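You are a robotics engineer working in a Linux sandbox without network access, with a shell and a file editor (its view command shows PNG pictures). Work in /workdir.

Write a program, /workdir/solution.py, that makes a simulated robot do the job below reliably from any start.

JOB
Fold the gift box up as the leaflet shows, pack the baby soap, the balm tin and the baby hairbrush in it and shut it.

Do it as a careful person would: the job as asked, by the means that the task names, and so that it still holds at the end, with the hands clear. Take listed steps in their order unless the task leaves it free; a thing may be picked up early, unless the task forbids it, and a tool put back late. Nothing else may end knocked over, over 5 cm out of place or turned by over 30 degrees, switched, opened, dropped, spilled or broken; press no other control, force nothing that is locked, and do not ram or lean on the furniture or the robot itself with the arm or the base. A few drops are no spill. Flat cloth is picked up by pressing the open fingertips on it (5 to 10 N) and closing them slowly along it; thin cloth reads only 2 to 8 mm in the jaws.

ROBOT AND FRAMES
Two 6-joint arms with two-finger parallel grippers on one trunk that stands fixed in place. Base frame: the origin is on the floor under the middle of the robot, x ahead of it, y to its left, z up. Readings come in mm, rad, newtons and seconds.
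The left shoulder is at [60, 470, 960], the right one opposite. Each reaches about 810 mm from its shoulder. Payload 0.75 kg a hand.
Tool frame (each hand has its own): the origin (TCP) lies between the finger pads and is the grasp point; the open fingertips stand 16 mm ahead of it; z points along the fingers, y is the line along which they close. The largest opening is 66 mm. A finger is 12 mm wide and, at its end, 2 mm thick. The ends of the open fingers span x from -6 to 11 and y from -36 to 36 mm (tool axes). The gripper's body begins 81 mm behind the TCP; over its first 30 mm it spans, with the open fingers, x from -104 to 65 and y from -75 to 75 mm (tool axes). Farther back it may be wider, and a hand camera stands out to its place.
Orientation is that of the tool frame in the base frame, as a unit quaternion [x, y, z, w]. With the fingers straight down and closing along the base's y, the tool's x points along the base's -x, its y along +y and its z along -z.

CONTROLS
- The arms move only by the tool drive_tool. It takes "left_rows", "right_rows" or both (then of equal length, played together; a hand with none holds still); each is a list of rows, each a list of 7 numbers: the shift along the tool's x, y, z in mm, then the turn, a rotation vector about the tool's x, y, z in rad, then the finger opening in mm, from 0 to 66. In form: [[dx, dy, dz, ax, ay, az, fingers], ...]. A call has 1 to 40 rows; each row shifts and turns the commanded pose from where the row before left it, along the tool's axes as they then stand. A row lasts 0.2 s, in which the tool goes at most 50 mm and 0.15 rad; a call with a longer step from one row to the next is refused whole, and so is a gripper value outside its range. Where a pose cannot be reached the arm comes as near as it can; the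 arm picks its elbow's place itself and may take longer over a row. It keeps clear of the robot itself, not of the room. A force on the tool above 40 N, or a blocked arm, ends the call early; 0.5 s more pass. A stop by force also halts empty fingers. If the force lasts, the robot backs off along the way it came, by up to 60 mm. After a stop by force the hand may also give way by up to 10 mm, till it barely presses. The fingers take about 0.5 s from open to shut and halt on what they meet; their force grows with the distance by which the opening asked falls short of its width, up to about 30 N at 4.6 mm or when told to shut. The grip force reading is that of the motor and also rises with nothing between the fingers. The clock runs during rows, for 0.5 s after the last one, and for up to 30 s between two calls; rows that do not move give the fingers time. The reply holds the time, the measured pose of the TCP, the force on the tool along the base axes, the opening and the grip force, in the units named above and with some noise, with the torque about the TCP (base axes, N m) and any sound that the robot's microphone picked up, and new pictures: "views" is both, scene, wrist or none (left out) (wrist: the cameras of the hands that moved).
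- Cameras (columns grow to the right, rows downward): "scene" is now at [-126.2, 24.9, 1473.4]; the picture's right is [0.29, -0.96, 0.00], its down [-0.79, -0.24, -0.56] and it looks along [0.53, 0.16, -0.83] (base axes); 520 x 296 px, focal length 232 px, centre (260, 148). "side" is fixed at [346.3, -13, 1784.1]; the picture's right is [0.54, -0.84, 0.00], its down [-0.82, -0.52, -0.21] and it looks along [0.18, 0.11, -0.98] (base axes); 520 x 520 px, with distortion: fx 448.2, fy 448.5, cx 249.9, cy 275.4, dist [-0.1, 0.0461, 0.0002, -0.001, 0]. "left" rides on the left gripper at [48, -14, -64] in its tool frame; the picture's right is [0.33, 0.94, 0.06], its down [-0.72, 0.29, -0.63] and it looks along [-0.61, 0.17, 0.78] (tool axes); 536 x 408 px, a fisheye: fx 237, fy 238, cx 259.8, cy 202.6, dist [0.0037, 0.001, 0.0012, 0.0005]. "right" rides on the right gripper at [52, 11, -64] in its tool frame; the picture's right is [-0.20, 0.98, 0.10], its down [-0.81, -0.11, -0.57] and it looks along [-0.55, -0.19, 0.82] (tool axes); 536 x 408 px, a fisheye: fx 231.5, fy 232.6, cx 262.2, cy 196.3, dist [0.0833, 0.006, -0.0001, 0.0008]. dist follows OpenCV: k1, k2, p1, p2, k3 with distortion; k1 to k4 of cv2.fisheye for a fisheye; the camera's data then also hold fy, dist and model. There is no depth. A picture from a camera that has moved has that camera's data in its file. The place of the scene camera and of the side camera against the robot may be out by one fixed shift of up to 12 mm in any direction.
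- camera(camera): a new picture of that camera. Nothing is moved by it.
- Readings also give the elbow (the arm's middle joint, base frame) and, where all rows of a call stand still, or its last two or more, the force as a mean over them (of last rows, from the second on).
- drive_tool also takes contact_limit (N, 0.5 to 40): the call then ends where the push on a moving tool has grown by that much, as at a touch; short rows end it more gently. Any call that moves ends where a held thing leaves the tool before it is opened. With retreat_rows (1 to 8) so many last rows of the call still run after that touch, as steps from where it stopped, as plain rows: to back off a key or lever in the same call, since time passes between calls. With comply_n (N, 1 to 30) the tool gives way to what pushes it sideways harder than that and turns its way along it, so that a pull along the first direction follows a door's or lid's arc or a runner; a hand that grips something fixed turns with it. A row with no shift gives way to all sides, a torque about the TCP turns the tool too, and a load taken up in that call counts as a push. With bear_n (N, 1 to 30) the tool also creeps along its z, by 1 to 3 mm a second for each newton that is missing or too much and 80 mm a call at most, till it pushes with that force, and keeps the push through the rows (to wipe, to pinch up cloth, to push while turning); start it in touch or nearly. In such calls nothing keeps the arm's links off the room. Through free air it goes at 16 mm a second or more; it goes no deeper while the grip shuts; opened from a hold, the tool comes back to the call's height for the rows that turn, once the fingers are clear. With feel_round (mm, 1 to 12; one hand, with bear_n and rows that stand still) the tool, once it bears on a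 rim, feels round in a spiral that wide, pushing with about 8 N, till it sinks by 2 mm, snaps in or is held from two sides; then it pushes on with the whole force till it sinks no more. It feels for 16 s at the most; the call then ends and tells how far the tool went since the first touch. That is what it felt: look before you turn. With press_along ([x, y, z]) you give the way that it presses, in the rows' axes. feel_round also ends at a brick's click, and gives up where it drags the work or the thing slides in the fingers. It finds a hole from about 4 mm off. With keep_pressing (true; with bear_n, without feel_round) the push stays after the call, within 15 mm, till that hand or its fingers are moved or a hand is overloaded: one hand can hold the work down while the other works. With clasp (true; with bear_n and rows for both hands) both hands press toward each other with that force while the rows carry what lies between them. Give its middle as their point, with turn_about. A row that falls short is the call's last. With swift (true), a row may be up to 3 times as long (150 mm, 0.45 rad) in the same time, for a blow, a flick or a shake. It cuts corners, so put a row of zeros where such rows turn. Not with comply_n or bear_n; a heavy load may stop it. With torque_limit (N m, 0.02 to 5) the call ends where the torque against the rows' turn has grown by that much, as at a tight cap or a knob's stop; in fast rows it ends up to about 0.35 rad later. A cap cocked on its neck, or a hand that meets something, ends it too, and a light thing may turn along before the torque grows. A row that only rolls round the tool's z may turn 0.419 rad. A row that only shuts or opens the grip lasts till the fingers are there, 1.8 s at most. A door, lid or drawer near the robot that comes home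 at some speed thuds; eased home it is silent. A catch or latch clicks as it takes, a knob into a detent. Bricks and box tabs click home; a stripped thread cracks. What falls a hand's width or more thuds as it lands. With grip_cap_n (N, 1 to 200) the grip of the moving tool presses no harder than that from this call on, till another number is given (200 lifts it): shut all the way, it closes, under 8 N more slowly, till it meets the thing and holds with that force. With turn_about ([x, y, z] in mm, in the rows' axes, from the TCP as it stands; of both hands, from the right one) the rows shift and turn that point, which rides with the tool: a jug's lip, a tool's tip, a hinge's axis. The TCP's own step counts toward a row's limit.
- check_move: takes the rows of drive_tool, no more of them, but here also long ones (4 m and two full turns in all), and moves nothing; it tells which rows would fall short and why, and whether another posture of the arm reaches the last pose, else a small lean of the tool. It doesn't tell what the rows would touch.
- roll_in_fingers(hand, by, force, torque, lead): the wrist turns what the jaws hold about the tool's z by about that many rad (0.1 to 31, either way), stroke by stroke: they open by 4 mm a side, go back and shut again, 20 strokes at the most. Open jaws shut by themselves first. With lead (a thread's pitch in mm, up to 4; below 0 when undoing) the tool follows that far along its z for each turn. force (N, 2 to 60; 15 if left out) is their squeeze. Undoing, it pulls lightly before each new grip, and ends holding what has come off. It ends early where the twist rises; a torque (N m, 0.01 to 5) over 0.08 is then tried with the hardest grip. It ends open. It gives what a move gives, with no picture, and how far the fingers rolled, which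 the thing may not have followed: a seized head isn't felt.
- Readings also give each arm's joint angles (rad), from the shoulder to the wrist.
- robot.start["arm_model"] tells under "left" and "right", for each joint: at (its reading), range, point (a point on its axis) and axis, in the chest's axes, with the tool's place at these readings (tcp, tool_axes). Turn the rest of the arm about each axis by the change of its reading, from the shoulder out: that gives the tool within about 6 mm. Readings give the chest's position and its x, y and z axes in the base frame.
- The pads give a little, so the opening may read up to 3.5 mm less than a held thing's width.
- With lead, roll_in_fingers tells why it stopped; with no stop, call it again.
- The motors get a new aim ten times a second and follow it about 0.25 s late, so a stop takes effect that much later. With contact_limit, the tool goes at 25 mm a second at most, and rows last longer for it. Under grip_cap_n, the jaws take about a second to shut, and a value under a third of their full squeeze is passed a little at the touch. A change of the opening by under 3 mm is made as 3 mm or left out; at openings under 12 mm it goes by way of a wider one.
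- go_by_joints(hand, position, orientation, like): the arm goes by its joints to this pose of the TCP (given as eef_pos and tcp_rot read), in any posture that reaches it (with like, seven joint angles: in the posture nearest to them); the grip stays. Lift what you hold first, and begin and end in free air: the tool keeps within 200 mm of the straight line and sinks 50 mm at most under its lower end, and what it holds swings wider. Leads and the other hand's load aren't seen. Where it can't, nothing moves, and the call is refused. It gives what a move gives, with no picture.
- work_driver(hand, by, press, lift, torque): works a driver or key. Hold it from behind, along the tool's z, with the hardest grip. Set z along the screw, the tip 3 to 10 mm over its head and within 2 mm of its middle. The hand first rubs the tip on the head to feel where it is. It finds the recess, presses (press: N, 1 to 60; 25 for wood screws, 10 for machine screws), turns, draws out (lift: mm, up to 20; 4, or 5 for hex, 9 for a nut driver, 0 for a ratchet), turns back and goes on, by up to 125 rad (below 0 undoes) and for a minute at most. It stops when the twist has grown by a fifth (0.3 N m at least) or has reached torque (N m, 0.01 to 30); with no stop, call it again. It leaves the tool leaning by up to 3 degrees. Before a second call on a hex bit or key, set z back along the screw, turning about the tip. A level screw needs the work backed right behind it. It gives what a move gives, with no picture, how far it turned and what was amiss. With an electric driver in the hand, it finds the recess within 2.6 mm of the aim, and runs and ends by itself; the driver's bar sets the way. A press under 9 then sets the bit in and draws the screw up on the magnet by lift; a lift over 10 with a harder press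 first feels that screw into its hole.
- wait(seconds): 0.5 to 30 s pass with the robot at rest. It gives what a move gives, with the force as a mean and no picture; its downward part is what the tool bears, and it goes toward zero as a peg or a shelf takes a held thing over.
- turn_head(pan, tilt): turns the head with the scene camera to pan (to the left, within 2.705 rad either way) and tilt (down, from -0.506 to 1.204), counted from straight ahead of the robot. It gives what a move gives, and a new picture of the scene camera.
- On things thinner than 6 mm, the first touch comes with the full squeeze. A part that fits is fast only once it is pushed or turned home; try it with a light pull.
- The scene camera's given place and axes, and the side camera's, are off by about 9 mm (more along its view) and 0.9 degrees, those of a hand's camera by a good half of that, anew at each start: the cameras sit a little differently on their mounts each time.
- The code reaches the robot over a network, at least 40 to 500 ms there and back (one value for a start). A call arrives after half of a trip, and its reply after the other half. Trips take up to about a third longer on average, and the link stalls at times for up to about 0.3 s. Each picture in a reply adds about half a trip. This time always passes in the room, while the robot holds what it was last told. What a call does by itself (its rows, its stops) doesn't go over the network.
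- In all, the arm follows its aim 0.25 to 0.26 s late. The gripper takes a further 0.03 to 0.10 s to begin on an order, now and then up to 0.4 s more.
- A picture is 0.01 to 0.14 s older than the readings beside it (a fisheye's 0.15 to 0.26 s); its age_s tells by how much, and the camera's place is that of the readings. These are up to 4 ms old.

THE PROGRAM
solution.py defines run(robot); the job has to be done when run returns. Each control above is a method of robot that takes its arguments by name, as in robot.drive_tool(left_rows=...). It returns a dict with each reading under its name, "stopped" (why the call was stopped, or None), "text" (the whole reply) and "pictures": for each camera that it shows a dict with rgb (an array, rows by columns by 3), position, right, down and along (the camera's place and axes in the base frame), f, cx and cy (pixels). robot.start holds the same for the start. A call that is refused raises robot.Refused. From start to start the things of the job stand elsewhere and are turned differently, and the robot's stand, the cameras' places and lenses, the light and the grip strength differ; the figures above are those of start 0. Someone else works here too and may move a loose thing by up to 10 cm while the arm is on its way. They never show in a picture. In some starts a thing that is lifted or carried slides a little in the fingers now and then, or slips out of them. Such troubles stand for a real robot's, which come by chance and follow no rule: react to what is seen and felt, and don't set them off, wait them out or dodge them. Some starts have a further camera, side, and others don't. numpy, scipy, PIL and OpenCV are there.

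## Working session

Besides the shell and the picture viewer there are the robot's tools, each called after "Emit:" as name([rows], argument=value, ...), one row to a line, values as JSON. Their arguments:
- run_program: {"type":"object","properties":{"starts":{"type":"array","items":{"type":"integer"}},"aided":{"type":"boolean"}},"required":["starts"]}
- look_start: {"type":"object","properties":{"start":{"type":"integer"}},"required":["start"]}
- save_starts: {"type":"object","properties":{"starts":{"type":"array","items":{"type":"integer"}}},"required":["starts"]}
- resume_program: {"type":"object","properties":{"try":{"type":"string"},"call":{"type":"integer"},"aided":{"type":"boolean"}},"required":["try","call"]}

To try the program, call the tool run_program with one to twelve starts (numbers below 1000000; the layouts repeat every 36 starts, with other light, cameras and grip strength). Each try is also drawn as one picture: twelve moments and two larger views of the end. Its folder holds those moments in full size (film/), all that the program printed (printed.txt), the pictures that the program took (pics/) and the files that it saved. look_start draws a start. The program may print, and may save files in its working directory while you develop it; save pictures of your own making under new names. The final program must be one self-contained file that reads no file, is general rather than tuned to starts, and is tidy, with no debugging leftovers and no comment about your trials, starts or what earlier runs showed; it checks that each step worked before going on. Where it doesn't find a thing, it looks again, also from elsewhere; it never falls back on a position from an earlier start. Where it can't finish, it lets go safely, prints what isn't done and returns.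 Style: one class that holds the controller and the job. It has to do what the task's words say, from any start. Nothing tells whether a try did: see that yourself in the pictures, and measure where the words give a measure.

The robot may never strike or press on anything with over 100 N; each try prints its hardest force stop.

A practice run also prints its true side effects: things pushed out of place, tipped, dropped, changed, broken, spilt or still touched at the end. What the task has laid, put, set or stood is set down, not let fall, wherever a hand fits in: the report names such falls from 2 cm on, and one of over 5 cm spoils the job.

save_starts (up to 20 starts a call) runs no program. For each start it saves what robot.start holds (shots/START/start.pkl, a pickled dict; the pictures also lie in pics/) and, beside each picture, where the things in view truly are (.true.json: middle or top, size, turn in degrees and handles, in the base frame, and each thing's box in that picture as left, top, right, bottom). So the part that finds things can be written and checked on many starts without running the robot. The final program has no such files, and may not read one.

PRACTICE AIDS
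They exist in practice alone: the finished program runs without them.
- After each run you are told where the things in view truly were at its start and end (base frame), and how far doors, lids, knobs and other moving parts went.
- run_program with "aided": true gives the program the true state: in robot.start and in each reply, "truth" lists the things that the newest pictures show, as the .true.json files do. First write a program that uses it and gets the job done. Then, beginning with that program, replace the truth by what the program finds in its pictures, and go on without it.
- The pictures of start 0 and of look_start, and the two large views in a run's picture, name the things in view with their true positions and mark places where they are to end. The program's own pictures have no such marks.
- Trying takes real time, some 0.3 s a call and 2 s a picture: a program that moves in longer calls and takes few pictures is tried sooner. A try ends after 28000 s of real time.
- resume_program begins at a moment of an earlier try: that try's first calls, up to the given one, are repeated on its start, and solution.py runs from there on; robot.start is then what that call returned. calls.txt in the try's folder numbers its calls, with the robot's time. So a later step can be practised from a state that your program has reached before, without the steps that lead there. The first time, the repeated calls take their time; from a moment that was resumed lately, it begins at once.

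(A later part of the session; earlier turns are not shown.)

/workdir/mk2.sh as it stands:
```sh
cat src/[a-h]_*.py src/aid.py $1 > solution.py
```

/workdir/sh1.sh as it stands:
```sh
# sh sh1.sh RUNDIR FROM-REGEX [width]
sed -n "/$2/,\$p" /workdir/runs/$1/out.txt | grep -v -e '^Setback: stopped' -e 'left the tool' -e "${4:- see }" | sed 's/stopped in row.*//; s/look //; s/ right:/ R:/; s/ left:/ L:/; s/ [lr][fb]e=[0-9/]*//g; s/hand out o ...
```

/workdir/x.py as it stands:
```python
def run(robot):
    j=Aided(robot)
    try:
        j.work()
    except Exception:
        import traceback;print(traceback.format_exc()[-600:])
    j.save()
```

```bash
cd /workdir && cat src/d_see.py && grep -n "GUESSES\|^TRAY" -A6 src/b_pix.py | head -60; cat src/aid.py
```

```text
    # ---- Fitting the box and the arms to pictures

    def snap(self, name):
        self.reading = self.robot.wait(seconds=0.5)
        return self.view_of(name, self.robot.camera(camera=name)["pictures"][name])

    def view_of(self, name, picture):
        joints = self.joints(name) if name in ARMS else None
        if name not in self.bracket:
            tcp, rot = forward(name, joints)[:2] if name in ARMS else (WORK_PLACE - TIP, np.eye(3))
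            axes, self.lens[name] = camera_axes(picture), {key: value for key, value in picture.items() if key != "rgb"}
            self.bracket[name] = (tcp + rot @ TIP - picture["position"]) @ axes, rot.T @ axes
        return self.without_hand(View(name, picture, joints, np.zeros(6), *find_features(picture)))

    def without_hand(self, view):
        if view.name not in self.blind:
            return view
        rims, dots = (found[sample(self.blind[view.name], found) == 0] for found in (view.rims, view.dots))
        return view._replace(rims=rims, dots=dots)

    def without_slots(self, view):
        """The table, seen through the slots in the floor, looks like a dotted edge."""
        slots = self.pixels(view, self.pose[:3] + SLOTS @ spin(Z, self.pose[3]).T)
        return view._replace(dots=view.dots[cdist(view.dots, slots).min(1) > 6])

    def eye(self, view):
        """The true place and axes of the camera that took a view."""
        pivot, rot = self.fingertips(view.name, view.joints) if view.name in ARMS else (WORK_PLACE, np.eye(3))
        (ahead, turned), error = self.bracket[view.name], self.mount[view.name] + view.nudge
        axes = rot @ turned @ Rotation.from_rotvec(error[3:]).as_matrix()
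        return pivot - axes @ (ahead + error[:3]), axes

    def pixels(self, view, points):
        place, axes = self.eye(view)
        return to_pixels(view.picture, (points - place) @ axes)

    def find_fingers(self, arm, views):
        """What is dark in all of a hand's views is the hand, and tells where the camera sits against the fingers."""
        light = np.percentile([view.picture["rgb"].max(2) for view in views], 80, axis=0)
        light = cv2.GaussianBlur(light, (0, 0), 0.7)
        dark = cv2.morphologyEx(np.uint8(light < 62), cv2.MORPH_OPEN, disc(3))
        rims, picture, (ahead, axes) = find_rims(dark, light), views[0].picture, self.bracket[arm]
        self.blind[arm] = cv2.dilate(cv2.morphologyEx(dark, cv2.MORPH_CLOSE, disc(31)), disc(13))
        for gate in (50, 35, 20, 10, 6, 4, 4):
            points, normals = finger_outline(picture, TIP - axes @ (ahead + self.mount[arm][:3]), axes)

            def seen(shift):
                return to_pixels(picture, (points - TIP) @ axes + ahead + shift)

            tree = cKDTree(rims * [1, 1, 2 * gate, 2 * gate])
            gap, near = tree.query(np.c_[seen(self.mount[arm][:3]), 2 * gate * normals])
            self.mount[arm][:3] = least_squares(
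                lambda shift: np.r_[((seen(shift) - rims[near, :2]) * normals).sum(1)[gap < gate], shift / 10],
                self.mount[arm][:3], loss="cauchy", f_scale=gate / 5).x
        return (gap < gate).mean()

    def match(self, views, gate):
        ends = edge_ends(self.pose, self.angles)
        return [match_card(view, *self.eye(view), ends, gate) for view in views]

    def misses(self, views, matches):
        ends = edge_ends(self.pose, self.angles)
        return np.concatenate([off_edges(view, *self.eye(view), ends[:, edges], rays)
                               for view, (rays, edges) in zip(views, matches)])

    def support(self, views, gate=3.0):
        """How many rims and dots the card explains as it is believed to be."""
        return np.exp(-2 * (self.misses(views, self.match(views, gate)) / gate) ** 2).sum()

    def fit(self, views, unknowns, gates):
        """Gauss-Newton steps with narrowing gates. An unknown is its holder and key, its expected value and its spread."""
        count = len(unknowns)
        unknowns = unknowns + [(view.nudge, k, 0, NUDGE[k]) for view in views for k in range(6)]
        for gate in gates:
            matches = self.match(views, gate)
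            misses, slopes = self.misses(views, matches), []
            for together in [[unknown] for unknown in unknowns[:count]] + [unknowns[count + k::6] for k in range(6)]:
                for holder, key, _, spread in together:
                    holder[key] += spread / 1000
                slopes.append(1000 * (self.misses(views, matches) - misses))
                for holder, key, _, spread in together:
                    holder[key] -= spread / 1000
            slopes, cuts = np.array(slopes).T, np.cumsum([len(rays) for rays, _ in matches])[:-1]
            slopes = np.hstack([slopes[:, :count], block_diag(*np.split(slopes[:, count:], cuts))])
            weighted = slopes.T / ((gate / 3) ** 2 + misses ** 2)
            strain = np.array([(holder[key] - expected) / spread for holder, key, expected, spread in unknowns])
            doubt = np.linalg.inv(weighted @ slopes + np.eye(len(unknowns)))
            for (holder, key, _, spread), step in zip(unknowns, doubt @ (weighted @ misses + strain)):
                holder[key] -= spread * step
        return np.sqrt(np.diag(doubt))[:count] * [unknown[3] for unknown in unknowns[:count]]

    def pose_unknowns(self, spread, height=0.01):
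        return [(self.pose, k, self.pose[k], s) for k, s in enumerate((spread, spread, height, spread / 200))]

    def arm_unknowns(self):
        unknowns = [(self.mount["scene"], k, 0, s) for k, s in enumerate((15, 15, 15, 0.015, 0.015, 0.015))]
        for arm in ARMS:
            unknowns += [(self.offsets[arm], k, 0, np.radians(s)) for k, s in enumerate((1, 0.6, 0.6, 3, 3, 4))]
            unknowns += [(self.shift[arm], k, 0, s) for k, s in enumerate((12, 4, 3))]
            unknowns += [(self.mount[arm], k, 0, 0.008) for k in (3, 4, 5)]
        return unknowns

    # ---- Finding things on the table

    def from_above(self, view, image, grid):
        """An image of a view as it lies on a level grid."""
        pixels = np.float32(self.pixels(view, grid))
        return cv2.remap(image, pixels[..., 0], pixels[..., 1], cv2.INTER_LINEAR)

    def find_box(self, view, *guesses):
        """Search the table for the box's outline as the head sees it, folded as believed or as one of the guesses."""
        middle, found = np.array([450, 150, self.pose[2]]), []
        grid = level_grid(middle, (420, 780), 4)
        card = self.from_above(view, view.card, grid)
        for yaw, guess in product(np.radians(np.arange(-80, 81, 5)), ({}, *guesses)):
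            if not (guesses or self.rolled()) or abs(yaw - self.pose[3]) < 0.4:
                cover, _ = draw_card(view.picture, *self.eye(view), edge_ends([*middle, yaw], self.angles | guess))
                shape = self.from_above(view, np.float32(cover), grid)
                _, score, _, at = cv2.minMaxLoc(cv2.filter2D(card, -1, shape, borderType=cv2.BORDER_CONSTANT))
                found.append((score, shape.sum(), self.angles | guess, *grid[at[::-1]][:2], yaw))
        score, area, self.angles, *self.pose[[0, 1, 3]] = max(found, key=lambda f: f[0])
        self.fit([view], self.pose_unknowns(30), (8, 5, 3, 2, 2))
        return score / area

    def find_table(self, view):
        """The near and side edges of the table: round the box and round the largest stretch that shows no edges."""
        light = np.log(np.float32(view.picture["rgb"]) + 20)
        edges = np.linalg.norm(cv2.GaussianBlur(light, (0, 0), 1) - cv2.GaussianBlur(light, (0, 0), 2), axis=2)
        grid = level_grid(np.array([400, 0, self.pose[2]]), (180, 620), 4)
        calm = np.uint8(self.from_above(view, cv2.GaussianBlur(edges, (0, 0), 1.2) + (view.card >= 0), grid) < 0.026)
        _, parts = cv2.connectedComponents(cv2.erode(calm, disc(11), borderValue=0))
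        largest = np.bincount(parts[(parts > 0) & (abs(grid[..., 1]) < 400)]).argmax()
        card = edge_ends(self.pose, self.angles)[0]
        points = np.vstack([grid[cv2.dilate(np.uint8(parts == largest), disc(19)) > 0], card - 15 * unit(card - self.pose[:3])])
        sides = ConvexHull(points[:, :2]).equations
        self.table = sides[sides[:, 0] < 0.35]

    def on_table(self, points):
        """How far within the table's outline points are."""
        return -(points[..., :2] @ self.table[:, :2].T + self.table[:, 2]).max(-1)

    def find_leaflet(self, view):
        """Where the leaflet stands, from the two large green drawings that are side by side at its foot."""
        place, axes = self.eye(view)
        cover, _ = draw_card(view.picture, place, axes, edge_ends(self.pose, self.angles))
        count, parts = cv2.connectedComponents(np.uint8((view.card > 0) & (cv2.dilate(cover, disc(7)) == 0)))
        rays = [to_rays(view.picture, np.argwhere(parts == k)[:, ::-1]) @ axes.T for k in range(1, count)]
        patches = [place + r * (self.pose[2] + 42 - place[2]) / r[:, 2:] for r in rays]
        patches = sorted((p for p in patches if np.linalg.norm(p[0] - self.pose[:3]) < 800), key=len)[-2:]
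        if len(patches) == 2:
            middle, across = (patches[0].mean(0) + patches[1].mean(0)) / 2, patches[0].mean(0) - patches[1].mean(0)
            back = unit(np.cross(Z, across) * (np.cross(Z, across) @ (middle - place)))
            grid = np.array(list(product((0, 50, 100, 150, 190), np.linspace(-230, 230, 22), np.linspace(0, 270, 13))))
            grid = grid[grid @ [1, 0, 0.5] <= 190]            # it leans back on its stand
            self.leaflet = middle - 34 * back - 42 * Z + grid @ [back, unit(across), Z + 0.5 * back]

    def cues(self, view, name, grid, cell):
        """On a level grid: the tints against the table, what is light on the card, and the edges of both."""
        free = np.ones_like(view.card, np.uint8)
        for points in [self.leaflet] + [outline_of(thing) for other, thing in self.things.items() if other != name]:
            if len(points):
                cv2.fillConvexPoly(free, cv2.convexHull(np.int32(self.pixels(view, points) + 0.5)), 0)
        if view.name in self.blind:
            free &= cv2.erode(self.blind[view.name], disc(13)) == 0
        cover, _ = draw_card(view.picture, *self.eye(view), edge_ends(self.pose, self.angles))
        red, green, _ = cv2.split(cv2.morphologyEx(np.float32(view.picture["rgb"]), cv2.MORPH_CLOSE, disc(3)))
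        light = cv2.GaussianBlur(np.clip((red - 0.55 * green - 6) / 18, 0, 1), (0, 0), 1)
        image, light, table, card = (np.float32(np.atleast_3d(self.from_above(view, layer, grid))) for layer in (
            tints(view.picture["rgb"]), light, cv2.erode(free & (light > 0.2), disc(7)), cv2.erode(free & cover, disc(3))))
        table[self.on_table(grid) < -50] = 0
        calm = table * (1.001 - card) * (1.01 - image[..., 3:])
        ground, share = (cv2.GaussianBlur(part, (0, 0), 40 / cell) + part.mean((0, 1)) / 50 for part in (image * calm, calm))
        field = np.where(card, edge_field(light, 0.015 * cell), table * edge_field(image[..., :3], 0.004 * cell))
        return (image - ground / (share[..., None] + 1e-6)) * table, light * card, field

    def sightings(self, view, name, middle, reach, cell, headings):
        """The places that look most like a thing in colour and outline, as (likeness, thing), best first."""
        grid, place = level_grid(np.r_[middle[:2], self.pose[2] + SIZES[name][2] - 1], reach, cell), self.eye(view)[0]
        image, light, field = self.cues(view, name, grid, cell)
        lightness, shape = (0.4, 0.6) if view.name in ARMS else (1, 0.5)      # a hand sees sharper, but casts shadows
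        weights = np.float32([lightness, 4, 2, 0.35])
        scores, slant = [], (middle - place) / (place[2] - middle[2])
        for drawn, near in (draw_thing(name, heading, slant, cell) for heading in headings):
            body = np.clip(2 * drawn[..., 3:] - 1, 0, 1)
            colour = np.maximum(likeness(image * weights, drawn * weights, near), likeness(light, body, near) - 0.2)
            scores.append((1 - shape) * colour + shape * outline_match(field, body))
        scores = np.array(scores)
        best = scores.max(0) * np.interp(self.on_table(grid), (-30, -20, 8, 16), (0, 0.7, 0.7, 1))
        peaks = sorted(map(tuple, np.argwhere((best == cv2.dilate(best, disc(15))) & (best > 0.25))), key=lambda at: -best[at])
        return [(best[at], Thing(grid[at] - SIZES[name][2] / 2 * Z, headings[scores[:, at[0], at[1]].argmax()], np.array(SIZES[name])))
                for at in peaks[:5]]

    # ---- Looking

    def head_view(self):
        self.park_both()
        return self.snap("scene")

    def still_view(self):
        """A view of the head once the card has stopped springing back."""
        view = self.head_view()
        for _ in range(6):
            self.reading = self.robot.wait(seconds=12)
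            before, view = view, self.snap("scene")
            if not cv2.erode(np.uint8(abs(view.card - before.card) > 1.5), disc(3)).any():
                break
        return view

    def in_sight(self, arm, directions):
        """Whether directions in a tool's axes are in its camera's picture, clear of the open fingers."""
        (ahead, axes), lens = self.bracket[arm], self.lens[arm]
        eye, off = TIP - axes @ (ahead + self.mount[arm][:3]), to_pixels(lens, directions @ axes) - [lens["cx"], lens["cy"]]
        at = eye + directions * (12 - eye[0]) / np.minimum(directions[..., :1], -0.001)
        clear = (at[..., 2] > 14) | (abs(at[..., 1]) < np.interp(at[..., 2], (-55, 10), (0, 24)))
        return clear & (abs(off[..., 1]) < 182) & (np.linalg.norm(off, axis=-1) < 240)

    def outlooks(self, arm, eyes, points, weights=None):
        """Options for holding an open hand's camera at one of these (cost, place), by how many points it sees."""
        options = []
        for own, eye in eyes:
            shares = np.average(self.in_sight(arm, unit(points - eye) @ ANY_TURNS), 1, weights)
            options += [(own + cost / 2 + 20 * (1 - share), [Way(eye + rot @ EYE_TO_TIP, rot, 66.0)], None)
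                        for rot, cost, share in zip(ANY_TURNS, ANY_COSTS, shares) if share > 0.3]
        return self.rate(arm, options, self.standing())

    def hand_view(self, eye, points, weights=None):
        """A picture of points from about this place, by whichever hand suits."""
        eyes = [(np.hypot(x, y) / 12, np.add(eye, (x, y, 0))) for x, y in product((-90, -45, 0, 45), (-70, 0, 70))]
        best = [(cost + 2 * self.parked(arm), arm, option[1][0])
                for arm in ARMS for cost, option, _ in self.outlooks(arm, eyes, points, weights)[:1]]
        if not best:
            raise Setback("no hand can look there")
        _, arm, way = min(best)
        self.park(OTHER[arm])
        self.reach(arm, way)
        return self.snap(arm)

    def calibrate(self, count, heights):
        """Look at the flat box in unlike postures, to learn how the arms and cameras differ from their readings."""
        views = [self.head_view()]
        self.find_box(views[0])
        before, outline = self.pose.copy(), edge_ends(np.zeros(4), self.angles)[0]
        eyes = self.in_box(np.array(list(product((300, 390, 480), range(-150, 351, 100), self.pose[2] + np.array(heights)))))
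        eyes = [(np.hypot(eye[0], eye[1] - 60) / 80, eye) for eye in eyes]
        for arm in ARMS:
            costs, _, postures = zip(*self.outlooks(arm, eyes, outline[::6]))
            costs, postures, apart, own = np.array(costs), np.vstack(postures), 3.0, []
            for _ in range(count):
                q = postures[np.argmax(apart - costs / 6)]
                apart = np.minimum(apart, np.linalg.norm((postures - q) * [3, 3, 2, 1, 1.5, 0.7], axis=1))
                self.forget_lag(arm, np.r_[18:24])
                self.travel(arm, q, 66.0)
                self.learn_lag(arm)
                own.append(self.snap(arm))
            self.park(arm)
            self.find_fingers(arm, own)
            views += map(self.without_hand, own)
        self.find_box(self.head_view())
        if np.linalg.norm(self.pose - before) > 5:
            raise Setback("the box was moved")
        self.fit(views, self.pose_unknowns(30, 30) + self.arm_unknowns(), (80, 70, 60, 45, 30, 20, 12, 8, 5, 3, 3))
        for arm in ARMS:
            if np.median([self.support([view]) for view in views if view.name == arm]) < 40:
                raise Setback("a hand's pictures do not fit the box")

    def scan(self, views, guesses):
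        """Set some hinges to the one of these guesses that explains the views best."""
        def merit(guess):
            self.angles.update(guess)
            ends = edge_ends(self.pose, self.angles)
            area = sum(view.card[draw_card(view.picture, *self.eye(view), ends)[0] > 0].sum() for view in views)
            return self.support(views, 4) + area / 70 - 0.03 * sum(abs(guess[name] - before[name]) for name in guess)

        before = dict(self.angles)
        self.angles.update(max(guesses, key=merit))

    def look(self, *moved):
        """Find the box, and measure its pose and its hinges, of which the named ones may be anywhere."""
        head, before = self.still_view() if "back wall" in moved else self.head_view(), self.pose.copy()
        self.find_box(head, *ROUGH_GUESSES.get(moved[:1], ()))
        poses = [before] + [self.pose.copy()] * bool(np.linalg.norm((self.pose - before) * [1, 1, 1, 200]) > 8)
        self.pose, name = poses[-1].copy(), moved[0] if moved else "left side"
        rot, shift = panel_frames(np.zeros(4), self.angles)[name]
        out, along = unit(PANELS[name].hinge), abs(PANELS[name].axis)
        crease = shift + rot @ (PANELS[name].hinge + along * np.r_[np.mean(PANELS[name].outline, 0), 0])
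        points = edge_points(edge_ends(np.zeros(4), self.angles))[::14]
        weights = np.exp(-(np.linalg.norm(points - crease - 30 * out, axis=1) / 120) ** 2) + 0.05
        top = points[:, 2].max() + 35 * (len(moved) > 1 and self.angles["back wall"] > 10)
        above = np.r_[crease[:2], max(195, top + 115)]
        self.measure([head] + [self.hand_view(above + by, points, weights) for by in (-80 * out, 25 * out - 60 * along)], poses, moved)
        self.find_things(head)
        self.check_contents()

    def measure(self, views, poses, moved):
        """Fit the box to views, beginning at each of these poses, and keep the best."""
        before, found = self.angles | (TRAY if self.rolled() else {}), []
        locked = TRAY if self.rolled() and "front wall" not in moved else {}
        for self.pose in poses:
            self.angles = dict(before)
            self.fit(views, self.pose_unknowns(8), (20, 12, 7, 4))
            clean = [self.without_slots(view) for view in views]
            for name in moved + moved[:-1]:
                self.scan(clean, GUESSES[name])
            free = {hinge for name in moved for hinge in GUESSES[name][0]}
            hinges = [(self.angles, name, self.angles[name], 5 if name in free else 2.5) for name in free | set(self.standing())]
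            self.fit(clean, self.pose_unknowns(4) + hinges, (8, 6, 4, 3, 2))
            found.append((self.support(clean), self.pose, self.angles | locked))
        _, self.pose, self.angles = max(found, key=lambda f: f[0])
168:TRAY = dict.fromkeys((*CHAIN, *FRONT, *EARS), 90.0)
169:GUESSES = {name: [{name: angle} for angle in np.arange(-60.0 if "ear" in name else 0.0, 121, 2.5)] for name in PANELS}
170:GUESSES["front wall"] = [ROLLED] + [dict(zip(CHAIN, (front, share * bend, (1 - share) * bend))) for front, bend, share
171-                                    in product(np.arange(0.0, 77, 4), range(0, 161, 8), (0.05, 0.3, 0.55)) if bend > 150 * share - 8]
172:GUESSES["back wall"] = [{"back wall": back, "lid": lid} for back, lid in product(np.arange(0.0, 91, 2.5), np.arange(0.0, 97, 6))]
173:GUESSES["floor"] = [{"floor": angle * up, "back wall": angle * (1 - up)} for angle, up in product(np.arange(0.0, 56, 1.5), (0, 1))]
174:ROUGH_GUESSES = {
175-    **{(name,): [{"floor": 34.0, "back wall": 0.0}] + [{"floor": 0.0, "back wall": back} for back in (15.0, 32.0)]
176-       for name in ("floor", "left wing", "right wing", "flap")},
177-    ("front wall",): [ROLLED, dict(zip(CHAIN, (45.0, 1.0, 23.0))), dict(zip(CHAIN, (55.0, 40.0, 70.0)))],
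178-    ("back wall",): [{"back wall": back, "lid": lid} for back, lid in
179-                     np.array([(12, 0), (25, 0), (38, 0), (50, 0), (50, 20), (50, 40), (65, 50), (80, 60), (85, 75), (89, 92.0)])],
180-}

import pickle, time, copy, builtins, glob
np.set_printoptions(precision=2, suppress=True, linewidth=200)
class Logged:
    def __init__(s, robot): s.robot=robot; s.start=robot.start; s.Refused=robot.Refused; s.log=[dict(tag='start',r=robot.start)]; s.base=0
    def __getattr__(s, name):
        def call(**k):
            r=getattr(s.robot,name)(**k); s.log.append(dict(tag=name,r=r))
            if name=='drive_tool':
                if r['stopped']: print('   !',s.base+len(s.log)-1,r['stopped'][11:].replace('the force on the tool passed its limit at ','').split(';')[0].split('(the')[0])
                for l in r['text'].split('\n'):
                    if 'reach' in l or 'heard' in l: print('   !',s.base+len(s.log)-1,l[:160])
            return r
        return call
def tname(n): return n[9:].replace('lid wing','wing').replace('lid flap','flap')
def short(n): return ''.join(w[0] for w in n.split()) if ' ' in n else n
I=lambda a,f='%.0f':','.join(f%x for x in a)
NAMES=dict(soap='baby soap',tin='balm tin',brush='baby hairbrush')
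class Aided(GiftBoxJob):
    verbose=False;cheat=False
    def __init__(s, robot, resume=None):
        super().__init__(Logged(robot));s.T={}
        if resume:
            L=pickle.load(open(glob.glob(f'/workdir/runs/{resume[0]}*')[0]+'/log.pkl','rb'))
            s.restore([e for e in L if e.get('call')==resume[1]][-1]);s.robot.base=resume[1]
            for e in L: s.lens.update({n:{k:v for k,v in p.items() if k!='rgb'} for n,p in e['r'].get('pictures',{}).items()})
    def restore(s,e):
        s.__dict__.update(copy.deepcopy(e['state']));s.bent=e['state'].get('bent',Counter());s.cost=[0];s.things={k:Thing(*t) for k,t in s.things.items()}
    def n(s): return s.robot.base+len(s.robot.log)-1
    def state(s): return {**copy.deepcopy({k:v for k,v in s.__dict__.items() if k not in('robot','things','blind','verbose','cheat','loud','last_step')}),'blind':dict(s.blind),'things':{k:tuple(t) for k,t in s.things.items()}}
    def mark(s, tag): s.robot.log[-1].update(mark=tag,call=s.n(),state=s.state())
    def snap(s,name):
        v=super().snap(name)
        if name=='scene': s.T={}
        s.T.update({t['name']:t for t in s.robot.log[-1]['r'].get('truth') or []});return v
    def move(s,ways,*a,**k):
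        super().move(ways,*a,**k)
        if s.verbose:
            T={}
            for c in [*ways,'scene']: T.update({t['name']:t for t in s.robot.camera(camera=c).get('truth') or []})
            R=spin(Z,s.pose[3])
            print('  ',s.n(),*[f"{a[0]}:({I(s.tip_in_box(a))}) m({I(s.miss(a))}) F({I(np.array(s.reading[a+'_force'])@R)}) w{s.opening(a):.0f}" for a in ways],*[f"{short(tname(n))}={t['now']:.0f}" for n,t in sorted(T.items()) if 'now' in t and abs(t['now']-s.angles[tname(n)])>3])
    def calibrate(s,*a):
        super().calibrate(*a);b=s.T.get('gift box',{'centre':s.pose[:3]})
        print(s.n(),'cal',I(s.pose*[1,1,1,57.3]),'err',I(s.pose[:3]-b['centre']),*[I(np.degrees(s.offsets[a]),'%.1f')+' '+I(s.shift[a]) for a in ARMS],'cpu %.0f'%time.process_time());s.mark('cal')
    def look(s,*a): s.was=s.pose.copy();return super().look(*a)
    def measure(s,views,poses,moved):
        s.robot.log[-1].update(before=s.state(),moved=moved,views=[(v.name,v.picture,v.joints) for v in views]);p=s.was;A=dict(s.angles)
        super().measure(views,poses,moved);T={tname(n):t['now'] for n,t in s.T.items() if 'now' in t}
        if s.angles['floor']>5 and 'back wall' in T: T['floor']=T.pop('back wall')
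        print(s.n(),'look',*(['d('+I((s.pose-p)*[1,1,1,57.3])+')'] if abs((s.pose-p)*[1,1,1,150]).max()>3 else []),*[f"{short(n)}={a:.0f}"+(f"/{T[n]:.0f}" if abs(T.get(n,a)-a)>1.5 else '') for n,a in s.angles.items() if abs(T.get(n,a)-a)>3 or abs(a-A[n])>3 or n in moved[:1]])
        if s.cheat: s.angles.update(T)
        s.mark('look')
    def spot(s,view,name,*a):
        s.robot.log[-1].setdefault('spots',[]).append((s.state(),(view.name,view.picture,view.joints),name,a));ok=super().spot(view,name,*a);t=s.things.get(name);T=s.T.get(NAMES[name]);b=s.T.get('gift box')
        print(s.n(),'see',name,t and I([*t.centre[:2],t.heading]),'%.2f'%s.last,t and T and b and 'err '+I([*(s.in_box(t.centre)-(np.array(T['centre'])-b['centre'])@spin(Z,s.pose[3]))[:2],(t.heading-T['yaw']+180)%360-180][:2+(name!='tin')]) or '');return ok
    def adopt(s,name,found,*a):
        s.last=max([0]+[f[0] for f in found]);b=s.things.get(name);super().adopt(name,found,*a)
        if b and np.linalg.norm(s.things[name].centre-b.centre)>25: print(s.n(),'head sees',name,'moved to',I(s.things[name].centre[:2]),'%.2f'%s.last)
    def carry(s,name,places):
        super().carry(name,places);t=s.things[name];print(s.n(),'laid',name,I([*t.centre[:2],t.heading]));s.mark('laid')
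    def plan_slide(s,gap):
        r=super().plan_slide(gap);print(s.n(),'slide from',I(s.pose*[1,1,1,57.3]),'gap',I(gap*[1,1,1,57.3]),*[a[0]+'('+I(w[1].tip[:2])+')%.0f'%np.linalg.norm(w[-1].tip-w[1].tip) for a,w in r.items()]);s.mark('slide');return r
    def plan_tow(s,gap,sink):
        r=super().plan_tow(gap,sink);sink or print(s.n(),'tow from',I(s.pose*[1,1,1,57.3]),'gap',I(gap*[1,1,1,57.3]),'%.0f'%r[0],r[1]);return r
    def do(s,step):
        p=step.plan
        def plan(*a):
            r=p(*a);s.cost=r[:2];return r
        if s.last_step and s.tries[s.last_step[0]]>s.last_step[1]: raise SystemError('halt')
        s.verbose=any(w in step.title for w in s.loud)
        try: super().do(step._replace(plan=plan))
        finally: s.verbose=False;print(s.n(),step.title.replace('fold the ',''),'%.0f'%s.cost[0],*s.cost[1:],end=': ')
    cost=[0];loud=();last_step=None
    def save(s): print('end',s.n(),'cpu %.0f'%time.process_time());pickle.dump(s.robot.log,open('log.pkl','wb'))
_out=open('out.txt','w')
def print(*a,**k): builtins.print(*a,**k,file=_out,flush=True)
```

```bash
cd /workdir && sh sh1.sh 108_start251 'set the left' 170 | head -70
```

```text
468 set the left side upright 4 L: 479 ls=86-20-19
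495 set the left side upright 2 L: 506 ls=93-41-39
520 right front ear 6 R: 530 d(3,-1,0,0) rs=84/82
544 right back ear 13 L: 554 rs=83/81
570 left front ear 6 R: 581 ls=84
594 left back ear 10 L: 605 ls=77
619 inner wall 10 R: 628 iw=11
650 raise the front wall 0 R: 660 ls=79/76 fw=44 wt=-3/1 iw=26/18
665 true the right side 0 L: 674 d(5,0,-0,-0) rs=93 wt=-4/1 iw=25/18
680 true the left side 0 L: 690 d(-7,-0,-0,-0) ls=93 wt=-5/1 iw=23/18
738 roll the inner wall in 7 R: 748 fw=89 wt=90/78 iw=90/101
   ! 752 heard: click, click
759 press the tabs home 0 R: 768 fw=89
808 back wall 5 R: 819 d(8,1,0,2) floor=36 ls=90/85 fw=90/53 wt=90/51 iw=90/60
830 right wing 0 L: 839 ls=90/85 fw=90/53 wt=90/51 iw=90/60 rw=19/15
852 right wing 0 L: 861 d(-3,-0,0,0) ls=90/85 wt=90/51 iw=90/60 rw=32/30
873 right wing 0 L: 882 d(-8,-4,0,3) ls=90/85 fw=90/53 wt=90/51 iw=90/60 rw=38
   ! 893 row 2 (left hand): 40 N 
893 right wing 0 L: Setback: 
906 d(-3,-4,-0,5) ls=90/85 wt=90/51 iw=90/60 rw=63
919 right wing 0 L: 929 ls=90/85 fw=90/53 wt=90/51 iw=90/60 rw=96
939 left wing 10 L: 948 ls=90/85 fw=90/53 wt=90/51 iw=90/60 lw=-2/0
957 left wing 10 L: 966 ls=90/85 fw=90/53 wt=90/51 iw=90/60 lw=-2/0
977 left wing 10 L: 986 ls=90/85 fw=90/53 wt=90/51 iw=90/60 lw=14/18
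997 left wing 10 L: 1006 ls=90/85 fw=90/53 wt=90/51 iw=90/60 lw=30 rw=99/96
1018 left wing 10 L: 1027 d(3,-1,-0,-2) ls=90/85 fw=90/53 wt=90/51 iw=90/60 lw=55/54 rw=99/96
1041 left wing 5 L: 1050 ls=90/85 fw=90/53 wt=90/51 iw=90/60 lw=87/86 rw=100/96
1062 left wing 4 L: 1071 ls=90/85 fw=90/53 wt=90/51 iw=90/60 lw=95
1083 flap 0 L: 1092 d(1,-9,-0,0) ls=90/85 iw=90/60 bw=27/30 lid=2/-1 flap=17
1093 tow from 419,17,746,9 gap -19,3,0,-9 0 right
1103 tow from 415,-8,746,2 gap -15,28,-0,-2 0 right
1113 tow from 409,32,746,-3 gap -9,-12,-0,3 0 right
1122 tow from 410,43,746,-3 gap -10,-23,-0,3 0 right
1131 tow from 411,47,746,-3 gap -11,-27,-0,3 0 right
1140 tow from 411,47,746,-3 gap -11,-27,-0,3 0 right
1157 d(4,2,-0,-1) fw=90/40 wt=90/55 iw=90/62 bw=22/32 lid=2/-1
1194 back wall 17 R: 1204 d(3,35,-0,-0) floor=0 fw=90/40 wt=90/55 iw=90/62 bw=23/27 lid=4/-1
1205 tow from 419,85,746,-5 gap -4,-45,0,5 0 right
1217 tow from 422,94,746,-5 gap -7,-54,0,5 0 right
1226 tow from 418,15,746,-1 gap -3,25,0,1 0 right
1237 tow from 416,97,746,-3 gap -1,-57,-0,3 0 right
1255 fw=90/15 wt=90/43 iw=90/49 bw=17/32 lid=8/-1
1293 back wall 6 R: 1303 d(-1,19,-0,-1) floor=1 fw=90/16 wt=90/43 iw=90/49 bw=7/19 lid=12/-2 lw=99/95 rw=101/96
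1339 back wall 6 R: 1349 d(-2,23,-0,-1) floor=0 iw=90/50 bw=33/38 lid=8/1 lw=94
1355 tip the tray up 2 L: 1364 d(-2,3,-0,-2) floor=-0 fw=90/19 wt=90/44 iw=90/50 bw=33/38 lid=6/1
1370 tip the tray up 2 L: 1379 d(1,5,-0,-1) floor=-0 fw=90/16 wt=90/44 iw=90/50 bw=33/38 lid=6/1
1385 tip the tray up 1 L: 1394 floor=-0 fw=90/16 iw=90/50 bw=34/38 lid=5/1 flap=14/17
1401 tip the tray up 1 L: 1410 floor=-0 fw=90/16 iw=90/50 bw=34/38 lid=5/1 flap=12/17
1417 tip the tray up 1 L: 1426 floor=-0 fw=90/16 iw=90/50 bw=34/38 lid=6/1 flap=12/17
Giving up: could not tip the tray up. Not done: pack the soap, pack the tin, pack the brush, shut the lid.
end 1427 cpu 299
```

```bash
cd /workdir && cat sh1.sh; sed -n '/set the left side/,/back wall 5/p' runs/108_start251/out.txt | grep -v ' see ' | cut -c1-200
```

```text
# sh sh1.sh RUNDIR FROM-REGEX [width]
sed -n "/$2/,\$p" /workdir/runs/$1/out.txt | grep -v -e '^Setback: stopped' -e 'left the tool' -e "${4:- see }" | sed 's/stopped in row.*//; s/look //; s/ right:/ R:/; s/ left:/ L:/; s/ [lr][fb]e=[0-9/]*//g; s/hand out of reach, approached as far as the arm can: row [-0-9, ]*//' | cut -c1-${3:-110}
468 set the left side upright 4 left: 479 look ls=86 lfe=-20 lbe=-19
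495 set the left side upright 2 left: 506 look ls=93 lfe=-41 lbe=-39
520 right front ear 6 right: 530 look d(3,-1,0,0) rs=84/82 rfe=89
544 right back ear 13 left: 554 look rs=83/81 rbe=92
570 left front ear 6 right: 581 look ls=84 lfe=93 rfe=93/90
594 left back ear 10 left: 605 look ls=77 rfe=94/90 lbe=90
619 inner wall 10 right: 628 look rfe=89 iw=11
650 raise the front wall 0 right: 660 look ls=79/76 fw=44 wt=-3/1 iw=26/18
665 true the right side 0 left: 674 look d(5,0,-0,-0) rs=93 wt=-4/1 iw=25/18
680 true the left side 0 left: 690 look d(-7,-0,-0,-0) ls=93 wt=-5/1 iw=23/18
738 roll the inner wall in 7 right: 748 look lbe=75 fw=89 wt=90/78 iw=90/101
   ! 752 heard: click, click
759 press the tabs home 0 right: 768 look fw=89
808 back wall 5 right: 819 look d(8,1,0,2) floor=36 ls=90/85 lbe=87/89 rbe=90 fw=90/53 wt=90/51 iw=90/60
```

```bash
cd /workdir; for r in runs/107_* runs/108_*; do echo -n "$r: "; grep -E 'back ear' $r/out.txt | sed -E 's/^[0-9]+ //; s/look//; s/d\([^)]*\)//; s/: [0-9]+//' | tr '\n' '|'; echo; done | cut -c1-220
```

```text
runs/107_start216: right back ear 22 left  rs=84/82 rbe=94|left back ear 12 left   ls=91 lbe=98|
runs/107_start218: right back ear 13 left  rs=78/76 rbe=94|left back ear 17 left  ls=79/76 lbe=92|
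runs/107_start220: right back ear 11 left  rs=80/77 rbe=93|left back ear 10 left  ls=79/77 lbe=94|
runs/107_start221: right back ear 10 left  rs=79 rbe=95|left back ear 12 left  ls=79 lbe=94|
runs/107_start228: right back ear 10 left  rs=78/76 rbe=88/90|left back ear 4 left  ls=79 rfe=97/93 lbe=94|
runs/107_start233: right back ear 10 left  rs=82/80 rbe=92|left back ear 6 left  ls=80 lbe=94|
runs/107_start234: right back ear 7 left  ls=93/89 rs=77/75 rbe=92|left back ear 9 left  ls=80/77 lbe=93|
runs/107_start235: right back ear 14 left  rs=81/79 rbe=91|left back ear 5 left  ls=82/78 lbe=89|left back ear 11 left  ls=79/76 lbe=95/96|
runs/107_start237: right back ear 7 left  rs=77/74 rbe=90|left back ear 5 left  ls=82 lbe=91|
runs/107_start238: right back ear 13 left  rs=78/75 rbe=86|right back ear 15 left  rs=77/76 rbe=97|left back ear 11 left  ls=78 lbe=89|left back ear 21 left  ls=75 lbe=100|
runs/107_start239: right back ear 22 left  rs=76/74 rbe=90|left back ear 15 left  ls=74 lbe=94|
runs/107_start240: right back ear 17 left  rs=76/74 rbe=89|left back ear 10 left  ls=82/81 lbe=93|
runs/108_start222: right back ear 9 left  rs=83/81 rbe=93|left back ear 5 left  ls=80/78 lbe=89|
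runs/108_start224: right back ear 11 left  rs=79/77 rbe=89|left back ear 15 left  ls=77 lbe=88|
runs/108_start231: right back ear 16 left  ls=93/90 rs=78/76 rbe=87|left back ear 12 left  ls=82/79 rfe=97/93 lbe=93|
runs/108_start241: right back ear 10 left  rs=81/79 rbe=88|left back ear 17 left  ls=82/81 lbe=91|
runs/108_start242: right back ear 10 left  rs=81/78 rbe=89|left back ear 7 left  ls=80 lbe=93|
runs/108_start244: right back ear 12 left  rs=83/80 rbe=89|left back ear 8 left  ls=82 lbe=91|
runs/108_start245: right back ear 8 left  rs=77/75 rbe=89|left back ear 7 left  ls=79 lbe=91|
runs/108_start246: right back ear 9 left  rs=77/76 rbe=89|left back ear 12 left  ls=82 lbe=92|
runs/108_start247: right back ear 15 left  rs=78/76 rbe=88|left back ear 7 left  ls=82 lbe=93|
runs/108_start248: right back ear 6 left  rs=77/75 rbe=89|left back ear 14 left   ls=80 lbe=96|
runs/108_start250: right back ear 14 left  rs=79/76 rbe=87|left back ear 14 left  ls=81/78 lbe=92|
runs/108_start251: right back ear 13 left  rs=83/81 rbe=92|left back ear 10 left  ls=77 rfe=94/90 lbe=90|
```

```bash
cd /workdir && cat src/f_slide.py; grep -n "^FRONT\|^CHAIN\|^EARS\|^ROLLED" src/*.py; grep -n "def check_free" -A8 src/c_ctrl.py; grep -n "def standing" -A8 src/*.py; grep -n "def holds" -A22 src/*.py
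```

```text
    # ---- Sliding the box over the table

    def plan_stroke(self, arm, spots, step):
        """The best (cost, ways) to press on one of these spots (cost, x, y) and take it through a step of the box's pose."""
        shift, options = step[:3] @ spin(Z, self.pose[3]), []
        for own, *spot in spots:
            force = np.interp(np.linalg.norm(spot - self.in_box(SHOULDER[arm])[:2]), (230, 450), (12, 19))   # stiff when drawn in
            for cost, (above, down), _ in self.holds(arm, [spot]):
                tips = [spin(Z, t * step[3]) @ down.tip + t * shift for t in np.linspace(0, 1, 4)]
                pushes = force * (0.5 * unit(np.gradient(tips, axis=0)) - Z)
                if self.borne(tips[-1]):
                    options.append((own + cost, [above, *[Way(tip, down.rot, 0.0, push) for tip, push in zip(tips, pushes)]], None))
        rated = self.rate(arm, options, self.standing())
        return (rated[0][0], rated[0][1][1]) if rated else (np.inf, None)

    def plan_slide(self, gap):
        """Strokes that take the box some of the way: of both hands, which can turn it too, or of one."""
        flat = set(PANELS) - set(self.standing())
        ends = {"right": (("inner wall", -170), ("front wall", -116), ("floor", -30), ("floor", 40)),
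                "left": (("lid", 280), ("lid", 220))}
        ahead, plans = unit(gap[:3]) @ spin(Z, self.pose[3]), []
        middle = [(abs(np.cross(ahead, [x, y - BALANCE, 0])[2]) / 8 + np.hypot(x, y - BALANCE) / 60
                   + max(0, -ahead @ [x, y - BALANCE, 0]) / 10, x, y)
                  for x, y in product((-65, -30, 0, 30, 65), (-55, -20, 15, 50, 68, 116, 170, 230)) if y < 90 or "lid" in flat]
        for share in (1, 0.7, 0.4):
            both = {arm: self.plan_stroke(arm, [(n + abs(x) / 50, x, y) for n, (name, y) in enumerate(ends[arm])
                                                for x in (-50, 0, 50) if name in flat], share * gap) for arm in ARMS}
            for own, strokes in [(0, both)] + [(1 + 60 * abs(gap[3]), {arm: self.plan_stroke(arm, middle, share * gap * [1, 1, 0, 0])})
                                               for arm in ARMS]:
                plans.append((own + 25 * (1 - share) + max(cost for cost, _ in strokes.values()), strokes))
        cost, strokes = min(plans, key=lambda plan: plan[0])
        if np.isinf(cost):
            raise Setback("the box is out of reach")
        return {arm: ways for arm, (_, ways) in strokes.items()}

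    def stroke(self, gap):
        strokes = self.plan_slide(gap)
        for arm, ways in strokes.items():
            higher = self.hold_down(arm, ways[:2], -ways[1].push[2])
            strokes[arm] = [shifted(way, higher) for way in ways[1:]]
        self.move({arm: ways[:1] for arm, ways in strokes.items()})
        self.move(strokes, pace=6)
        self.withdraw(*strokes)

    def plan_tow(self, gap, sink):
        """A hand that takes the tray by a wall through a step of its pose, and down by an angle."""
        shift, options = np.r_[gap[:3] @ spin(Z, self.pose[3]), gap[3]], []
        for share in (1,) if sink else (1, 0.7, 0.4):
            frames = [panel_frames(t * shift, {"floor": self.angles["floor"] - t * sink})["floor"] for t in np.linspace(0, share, 5)]
            for (x, y, heading, most), sway, roll in product(WALL_GRASPS, np.linspace(-1, 1, 7), (90, -90)):
                ways = [Way(at + axes @ [x, y, 33], axes @ pointing(heading, 0, sway * most, roll)) for axes, at in frames]
                ends = [[shifted(ways[k], by * frames[k][0][:, 2])._replace(grip=32.0) for by in (0, 45)] for k in (0, -1)]
                cost = 25 * (1 - share) + abs(x) / 30 + 8 * (1 + ways[2].rot[2, 2])
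                options.append((cost, ends[0][::-1] + ways + ends[1], None))
        return self.choose(options)

    def tow(self, plan, *_):
        """Take a finished wall between the fingers, and the box along."""
        _, arm, (_, (above, around, *ways, _, away), _) = plan
        self.park(OTHER[arm])
        self.reach(arm, above)
        self.settle(arm, within=2.5)
        self.move({arm: [around]}, pace=15)
        self.shut_on(arm, around, 12)
        self.move({arm: [way._replace(push=-2 * Z) for way in ways]}, pace=8)
        self.move({arm: [self.here(arm)._replace(grip=away.grip)] * 3 + [away]}, pace=15, grip_cap_n=FIRM)

    def shove(self, gap):
        if self.rolled():
            gap = np.r_[gap[:3], np.clip(gap[3], -0.5, 0.5)]
            self.tow(self.plan_tow(gap, 0))
            self.pose = self.pose + gap / 2                   # until it is seen
        else:
            self.stroke(gap)

    def slide_box(self, goal, *loose):
        for within in range(12, 40, 4):
            self.clear_way(np.linspace(self.pose, goal, 6))
            self.park_both()
            self.attempt(self.shove, (goal - self.pose) * [1, 1, 0, 1])
            view = self.head_view()
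            self.find_box(view, *ROUGH_GUESSES.get(loose, ()))
            self.find_things(view)
            if np.linalg.norm((goal - self.pose) * [1, 1, 0, 150]) < within:
                return
        raise Setback("the box does not slide as it should")

    def berths(self):
        """Poses in which the box lies safely on the table, clear of the leaflet, and how far from handy each is."""
        poses = np.array(list(product(range(340, 501, 15), range(-160, 161, 20), [self.pose[2]], np.radians(range(-30, 46, 15)))))
        turns = np.swapaxes(spin(Z, poses[:, 3]), 1, 2)
        footing = self.on_table(poses[:, None, :3] + np.array(list(product((-80, 80), (-60, 250), [0]))) @ turns).min(1)
        outline = poses[:, None, :3] + edge_points(edge_ends(np.zeros(4), self.angles))[::7] @ turns
        room = cKDTree(self.leaflet).query(outline, distance_upper_bound=60)[0].min(1)
        costs = np.hypot((poses[:, 0] - 408 - 100 * poses[:, 3]) / 20, (poses[:, 1] - 20) / 35) + 6 * abs(poses[:, 3])
        costs += np.maximum(10 - footing, 0) / 3 + np.maximum(50 - room, 0) / 15 + np.maximum(390 - poses[:, 0], 0) / 12
        able = (footing > -25) & (room > 12)
        return poses[able], costs[able]

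    def cost_at(self, pose, step):
        """How hard a step would be with the box in a pose and nothing loose round it."""
        here, things = self.pose, self.things
        self.pose, self.things = pose, {}
        try:
            return step.plan(*step.details)[0]
        except Setback:
            return np.inf
        finally:
            self.pose, self.things = here, things

    def bring_within_reach(self, step):
        """Slide the box where a step is much easier there than here."""
        poses, costs = self.berths()
        best, goal = self.cost_at(self.pose, step) - 14, None
        costs = costs + np.linalg.norm((poses - self.pose) * [1, 1, 0, 200], axis=1) / 40
        for k in np.argsort(costs)[:400]:
            if costs[k] + 4 >= best:
                break
            if (cost := costs[k] + self.cost_at(poses[k], step)) < best:
                best, goal = cost, poses[k]
        if goal is not None:
            loose = ["floor"] * bool(self.tipped())
            self.slide_box(goal, *loose)
            self.look(*loose)
            if loose and not self.tipped():
                raise Setback("the tray has rocked down")
src/a_geom.py:58:FRONT_EAR = [(90.5, -147.3), (123.5, -147.3), (133.6, -127.4), (133.6, -88.2), (90.5, -88.2)]
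src/a_geom.py:260:EARS = {f"{hand} side": (f"{hand} front ear", f"{hand} back ear") for hand in ("right", "left")}
src/a_geom.py:262:FRONT = ("front wall", "left front ear", "right front ear")
src/b_pix.py:166:CHAIN = ("front wall", "wall top", "inner wall")
src/b_pix.py:167:ROLLED = dict.fromkeys(CHAIN, 90.0)
150:    def check_free(self, arm):
151-        if np.linalg.norm(self.reading[arm + "_force"]) > 23:
152-            raise Setback("the card jams")
153-
154-    # ---- Choosing postures and routes
155-
156-    def clearance(self, arm, q, grip, panels, touching=True):
157-        """Room between each ball of an arm and the table, the robot's plate, the leaflet, loose things and these panels."""
158-        balls = arm_balls(arm, q + self.offsets[arm], grip) + self.shift[arm]
src/c_ctrl.py:171:    def standing(self, but=()):
src/c_ctrl.py-172-        """The panels that are off the table, but for these and what hangs on them."""
src/c_ctrl.py-173-        frames, names, skipped = panel_frames(self.pose, self.angles), [], set(but)
src/c_ctrl.py-174-        for name, panel in PANELS.items():
src/c_ctrl.py-175-            if panel.parent in skipped:
src/c_ctrl.py-176-                skipped.add(name)
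src/c_ctrl.py-177-            if name not in skipped and frames[name][0][2, 2] < 0.99:
src/c_ctrl.py-178-                names.append(name)
src/c_ctrl.py-179-        return names
src/c_ctrl.py:212:    def holds(self, arm, spots, propped=None):
src/c_ctrl.py-213-        """Options for pressing shut fingers on one of these spots, moved over to prop a side wall if one is named."""
src/c_ctrl.py-214-        options = []
src/c_ctrl.py-215-        ends = np.transpose([unit(PANELS[ear].hinge) * (self.angles[ear] > 50) for ear in EARS.get(propped, ())])
src/c_ctrl.py-216-        for spot in spots:
src/c_ctrl.py-217-            heading = bearing(np.r_[spot, 0] - self.in_box(SHOULDER[arm]))
src/c_ctrl.py-218-            rots = turn(Z, heading) @ HOLD_TURNS
src/c_ctrl.py-219-            for rot, cost in zip(rots, HOLD_COSTS):
src/c_ctrl.py-220-                tip, inward = np.array([*spot, CARD / 2 + overhang(rot)]), ZERO
src/c_ctrl.py-221-                if propped:
src/c_ctrl.py-222-                    up, inward = self.side_axes(propped)
src/c_ctrl.py-223-                    section = tip + finger_section(rot, up, WALL - tip[2]) - PANELS[propped].hinge
src/c_ctrl.py-224-                    corner = section[(section @ inward).argmin()]
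src/c_ctrl.py-225-                    tip[0] -= (corner @ inward - CARD / 2) / inward[0]
src/c_ctrl.py-226-                    if abs(tip[0]) > 78 or abs(corner[1]) > 78 or (section @ ends).max() > 80:
src/c_ctrl.py-227-                        continue
src/c_ctrl.py-228-                options.append((cost, [Way(tip + 70 * Z + 18 * inward, rot), Way(tip, rot)], None))
src/c_ctrl.py-229-        return [option for option in options if self.borne(option[1][1].tip)]
src/c_ctrl.py-230-
src/c_ctrl.py-231-    def pairs(self, options, moving, helps, propped=None, count=1):
src/c_ctrl.py-232-        """The best (cost, working arm, its option, the other's ways) for a step that needs both hands."""
src/c_ctrl.py-233-        found = []
src/c_ctrl.py-234-        for arm in ARMS:
```

```bash
cd /workdir && cat tmp/h.py; cat tmp/bx.py; export OMP_NUM_THREADS=1; sh mk2.sh x.py; python tmp/bx.py 108_start251 690 691 740 | cut -c1-150 | awk 'NR<14 || NR>40'
```

```text
import pickle,glob,sys
exec(open('/workdir/solution.py').read().replace("_out=open('out.txt','w')","_out=sys.stdout"))
from PIL import Image
def load(run):
    L=pickle.load(open(glob.glob(f'/workdir/runs/{run}*')[0]+'/log.pkl','rb'))
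    class R: start=L[0]['r'];Refused=Exception
    return L,Aided(R)
def at(L,j,call):
    e=[e for e in L if e.get('call')==call and 'state' in e][-1];j.restore(e);return e
def views_of(L,j,call):
    e=[e for e in L[:call+1] if 'views' in e][-1]
    return e,[j.without_hand(View(n,p,q,np.zeros(6),*find_features(p))) for n,p,q in e['views']]
def overlay(j,V,name='/workdir/tmp/v.png',k=1.5):
    ims=[]
    for v in V:
        im=cv2.resize(v.picture['rgb'],None,fx=k,fy=k,interpolation=cv2.INTER_CUBIC)
        P=edge_points(edge_ends(j.pose,j.angles)).reshape(-1,3)
        for p in j.pixels(v,P): cv2.circle(im,tuple(np.int32(np.clip((p+.5)*k,-5,3000)).tolist()),0,(255,0,0))
        ims.append(im)
    H=max(i.shape[0] for i in ims)
    Image.fromarray(np.hstack([np.pad(i,((0,H-i.shape[0]),(0,0),(0,0))) for i in ims])).save(name)
def steps_of(run):
    d=glob.glob(f'/workdir/runs/{run}*')[0];t=open(d+'/out.txt').read()
    return [(int(m[1]),m[2],int(m[3]),m[4]) for m in re.finditer(r'(?m)^(\d+) ([a-z ]+) (\d+) (left|right): ',t)]
def truth_at(L,call,back=10):
    T={}
    for e in L[call-back:call+1]: T.update({tname(t['name']):t['now'] for t in e['r'].get('truth') or [] if 'now' in t})
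    return T
# python tmp/bx.py RUN LOOKCALL a b : both tips and forces in the box frame
exec(open('/workdir/tmp/h.py').read())
L,j=load(sys.argv[1]);c,a,b=map(int,sys.argv[2:5]);at(L,j,c)
print(I(j.pose*[1,1,1,57.3]),*[f"{short(k)}={j.angles[k]:.0f}/{v:.0f}" for k,v in truth_at(L,c).items() if k in('back wall','lid','flap','left wing','right wing')])
for i in range(a,b+1):
    r=L[i]['r']
    if 'left_force' in r: j.reading=r;R=spin(Z,j.pose[3]);print(i,*[f"{a[0]}({I(j.tip_in_box(a))}) F({I(np.array(r[a+'_force'])@R)})" for a in ARMS if not abs(j.joints(a)-PARKED).max()<.1])
420,34,746,0 bw=0/0 lw=0/0 lid=0/-0 rw=0/0 flap=0/0
691
692 l(-48,54,74) F(-1,1,1)
693 l(-45,57,10) F(1,0,0)
694 l(-46,57,3) F(-1,0,11)
695 l(-46,57,3) F(-3,5,19)
696 l(-46,57,3) F(-4,3,19) r(1,-187,96) F(-2,-1,1)
697 l(-45,57,3) F(-3,3,18) r(2,-187,42) F(-0,-0,1)
698 l(-45,57,3) F(-3,3,18) r(1,-187,43) F(3,1,-2)
699 l(-45,57,3) F(-2,3,19) r(-0,-146,45) F(-1,-3,2)
700 l(-45,57,3) F(-2,2,18) r(0,-138,48) F(-2,-2,1)
701 l(-45,57,3) F(-2,2,18) r(-0,-127,51) F(-1,-2,0)
702 l(-45,57,3) F(-1,1,17) r(1,-116,54) F(-2,-2,-0)
730 l(-45,55,4) F(-2,-0,17) r(1,-95,4) F(3,2,-2)
731 l(-45,55,4) F(-1,0,16) r(-2,-93,5) F(1,-0,-1)
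732 l(-45,55,4) F(-1,-0,16) r(-4,-89,6) F(-0,0,-1)
733 l(-45,55,4) F(-1,0,17) r(-4,-86,7) F(4,3,-1)
734 l(-45,55,4) F(-0,-0,17) r(-7,-83,7) F(2,2,-0)
735 l(-45,55,4) F(-0,-1,16) r(-6,-83,8) F(2,1,-1)
736 l(-45,55,4) F(-1,-1,16) r(-8,-80,8) F(1,1,-2)
737 l(-45,55,4) F(1,0,17) r(-7,-79,79) F(1,-0,-1)
738 l(-43,53,73) F(0,-1,-2) r(-7,-79,79) F(1,1,-1)
739 l(-43,53,73) F(1,-0,-2)
740
```

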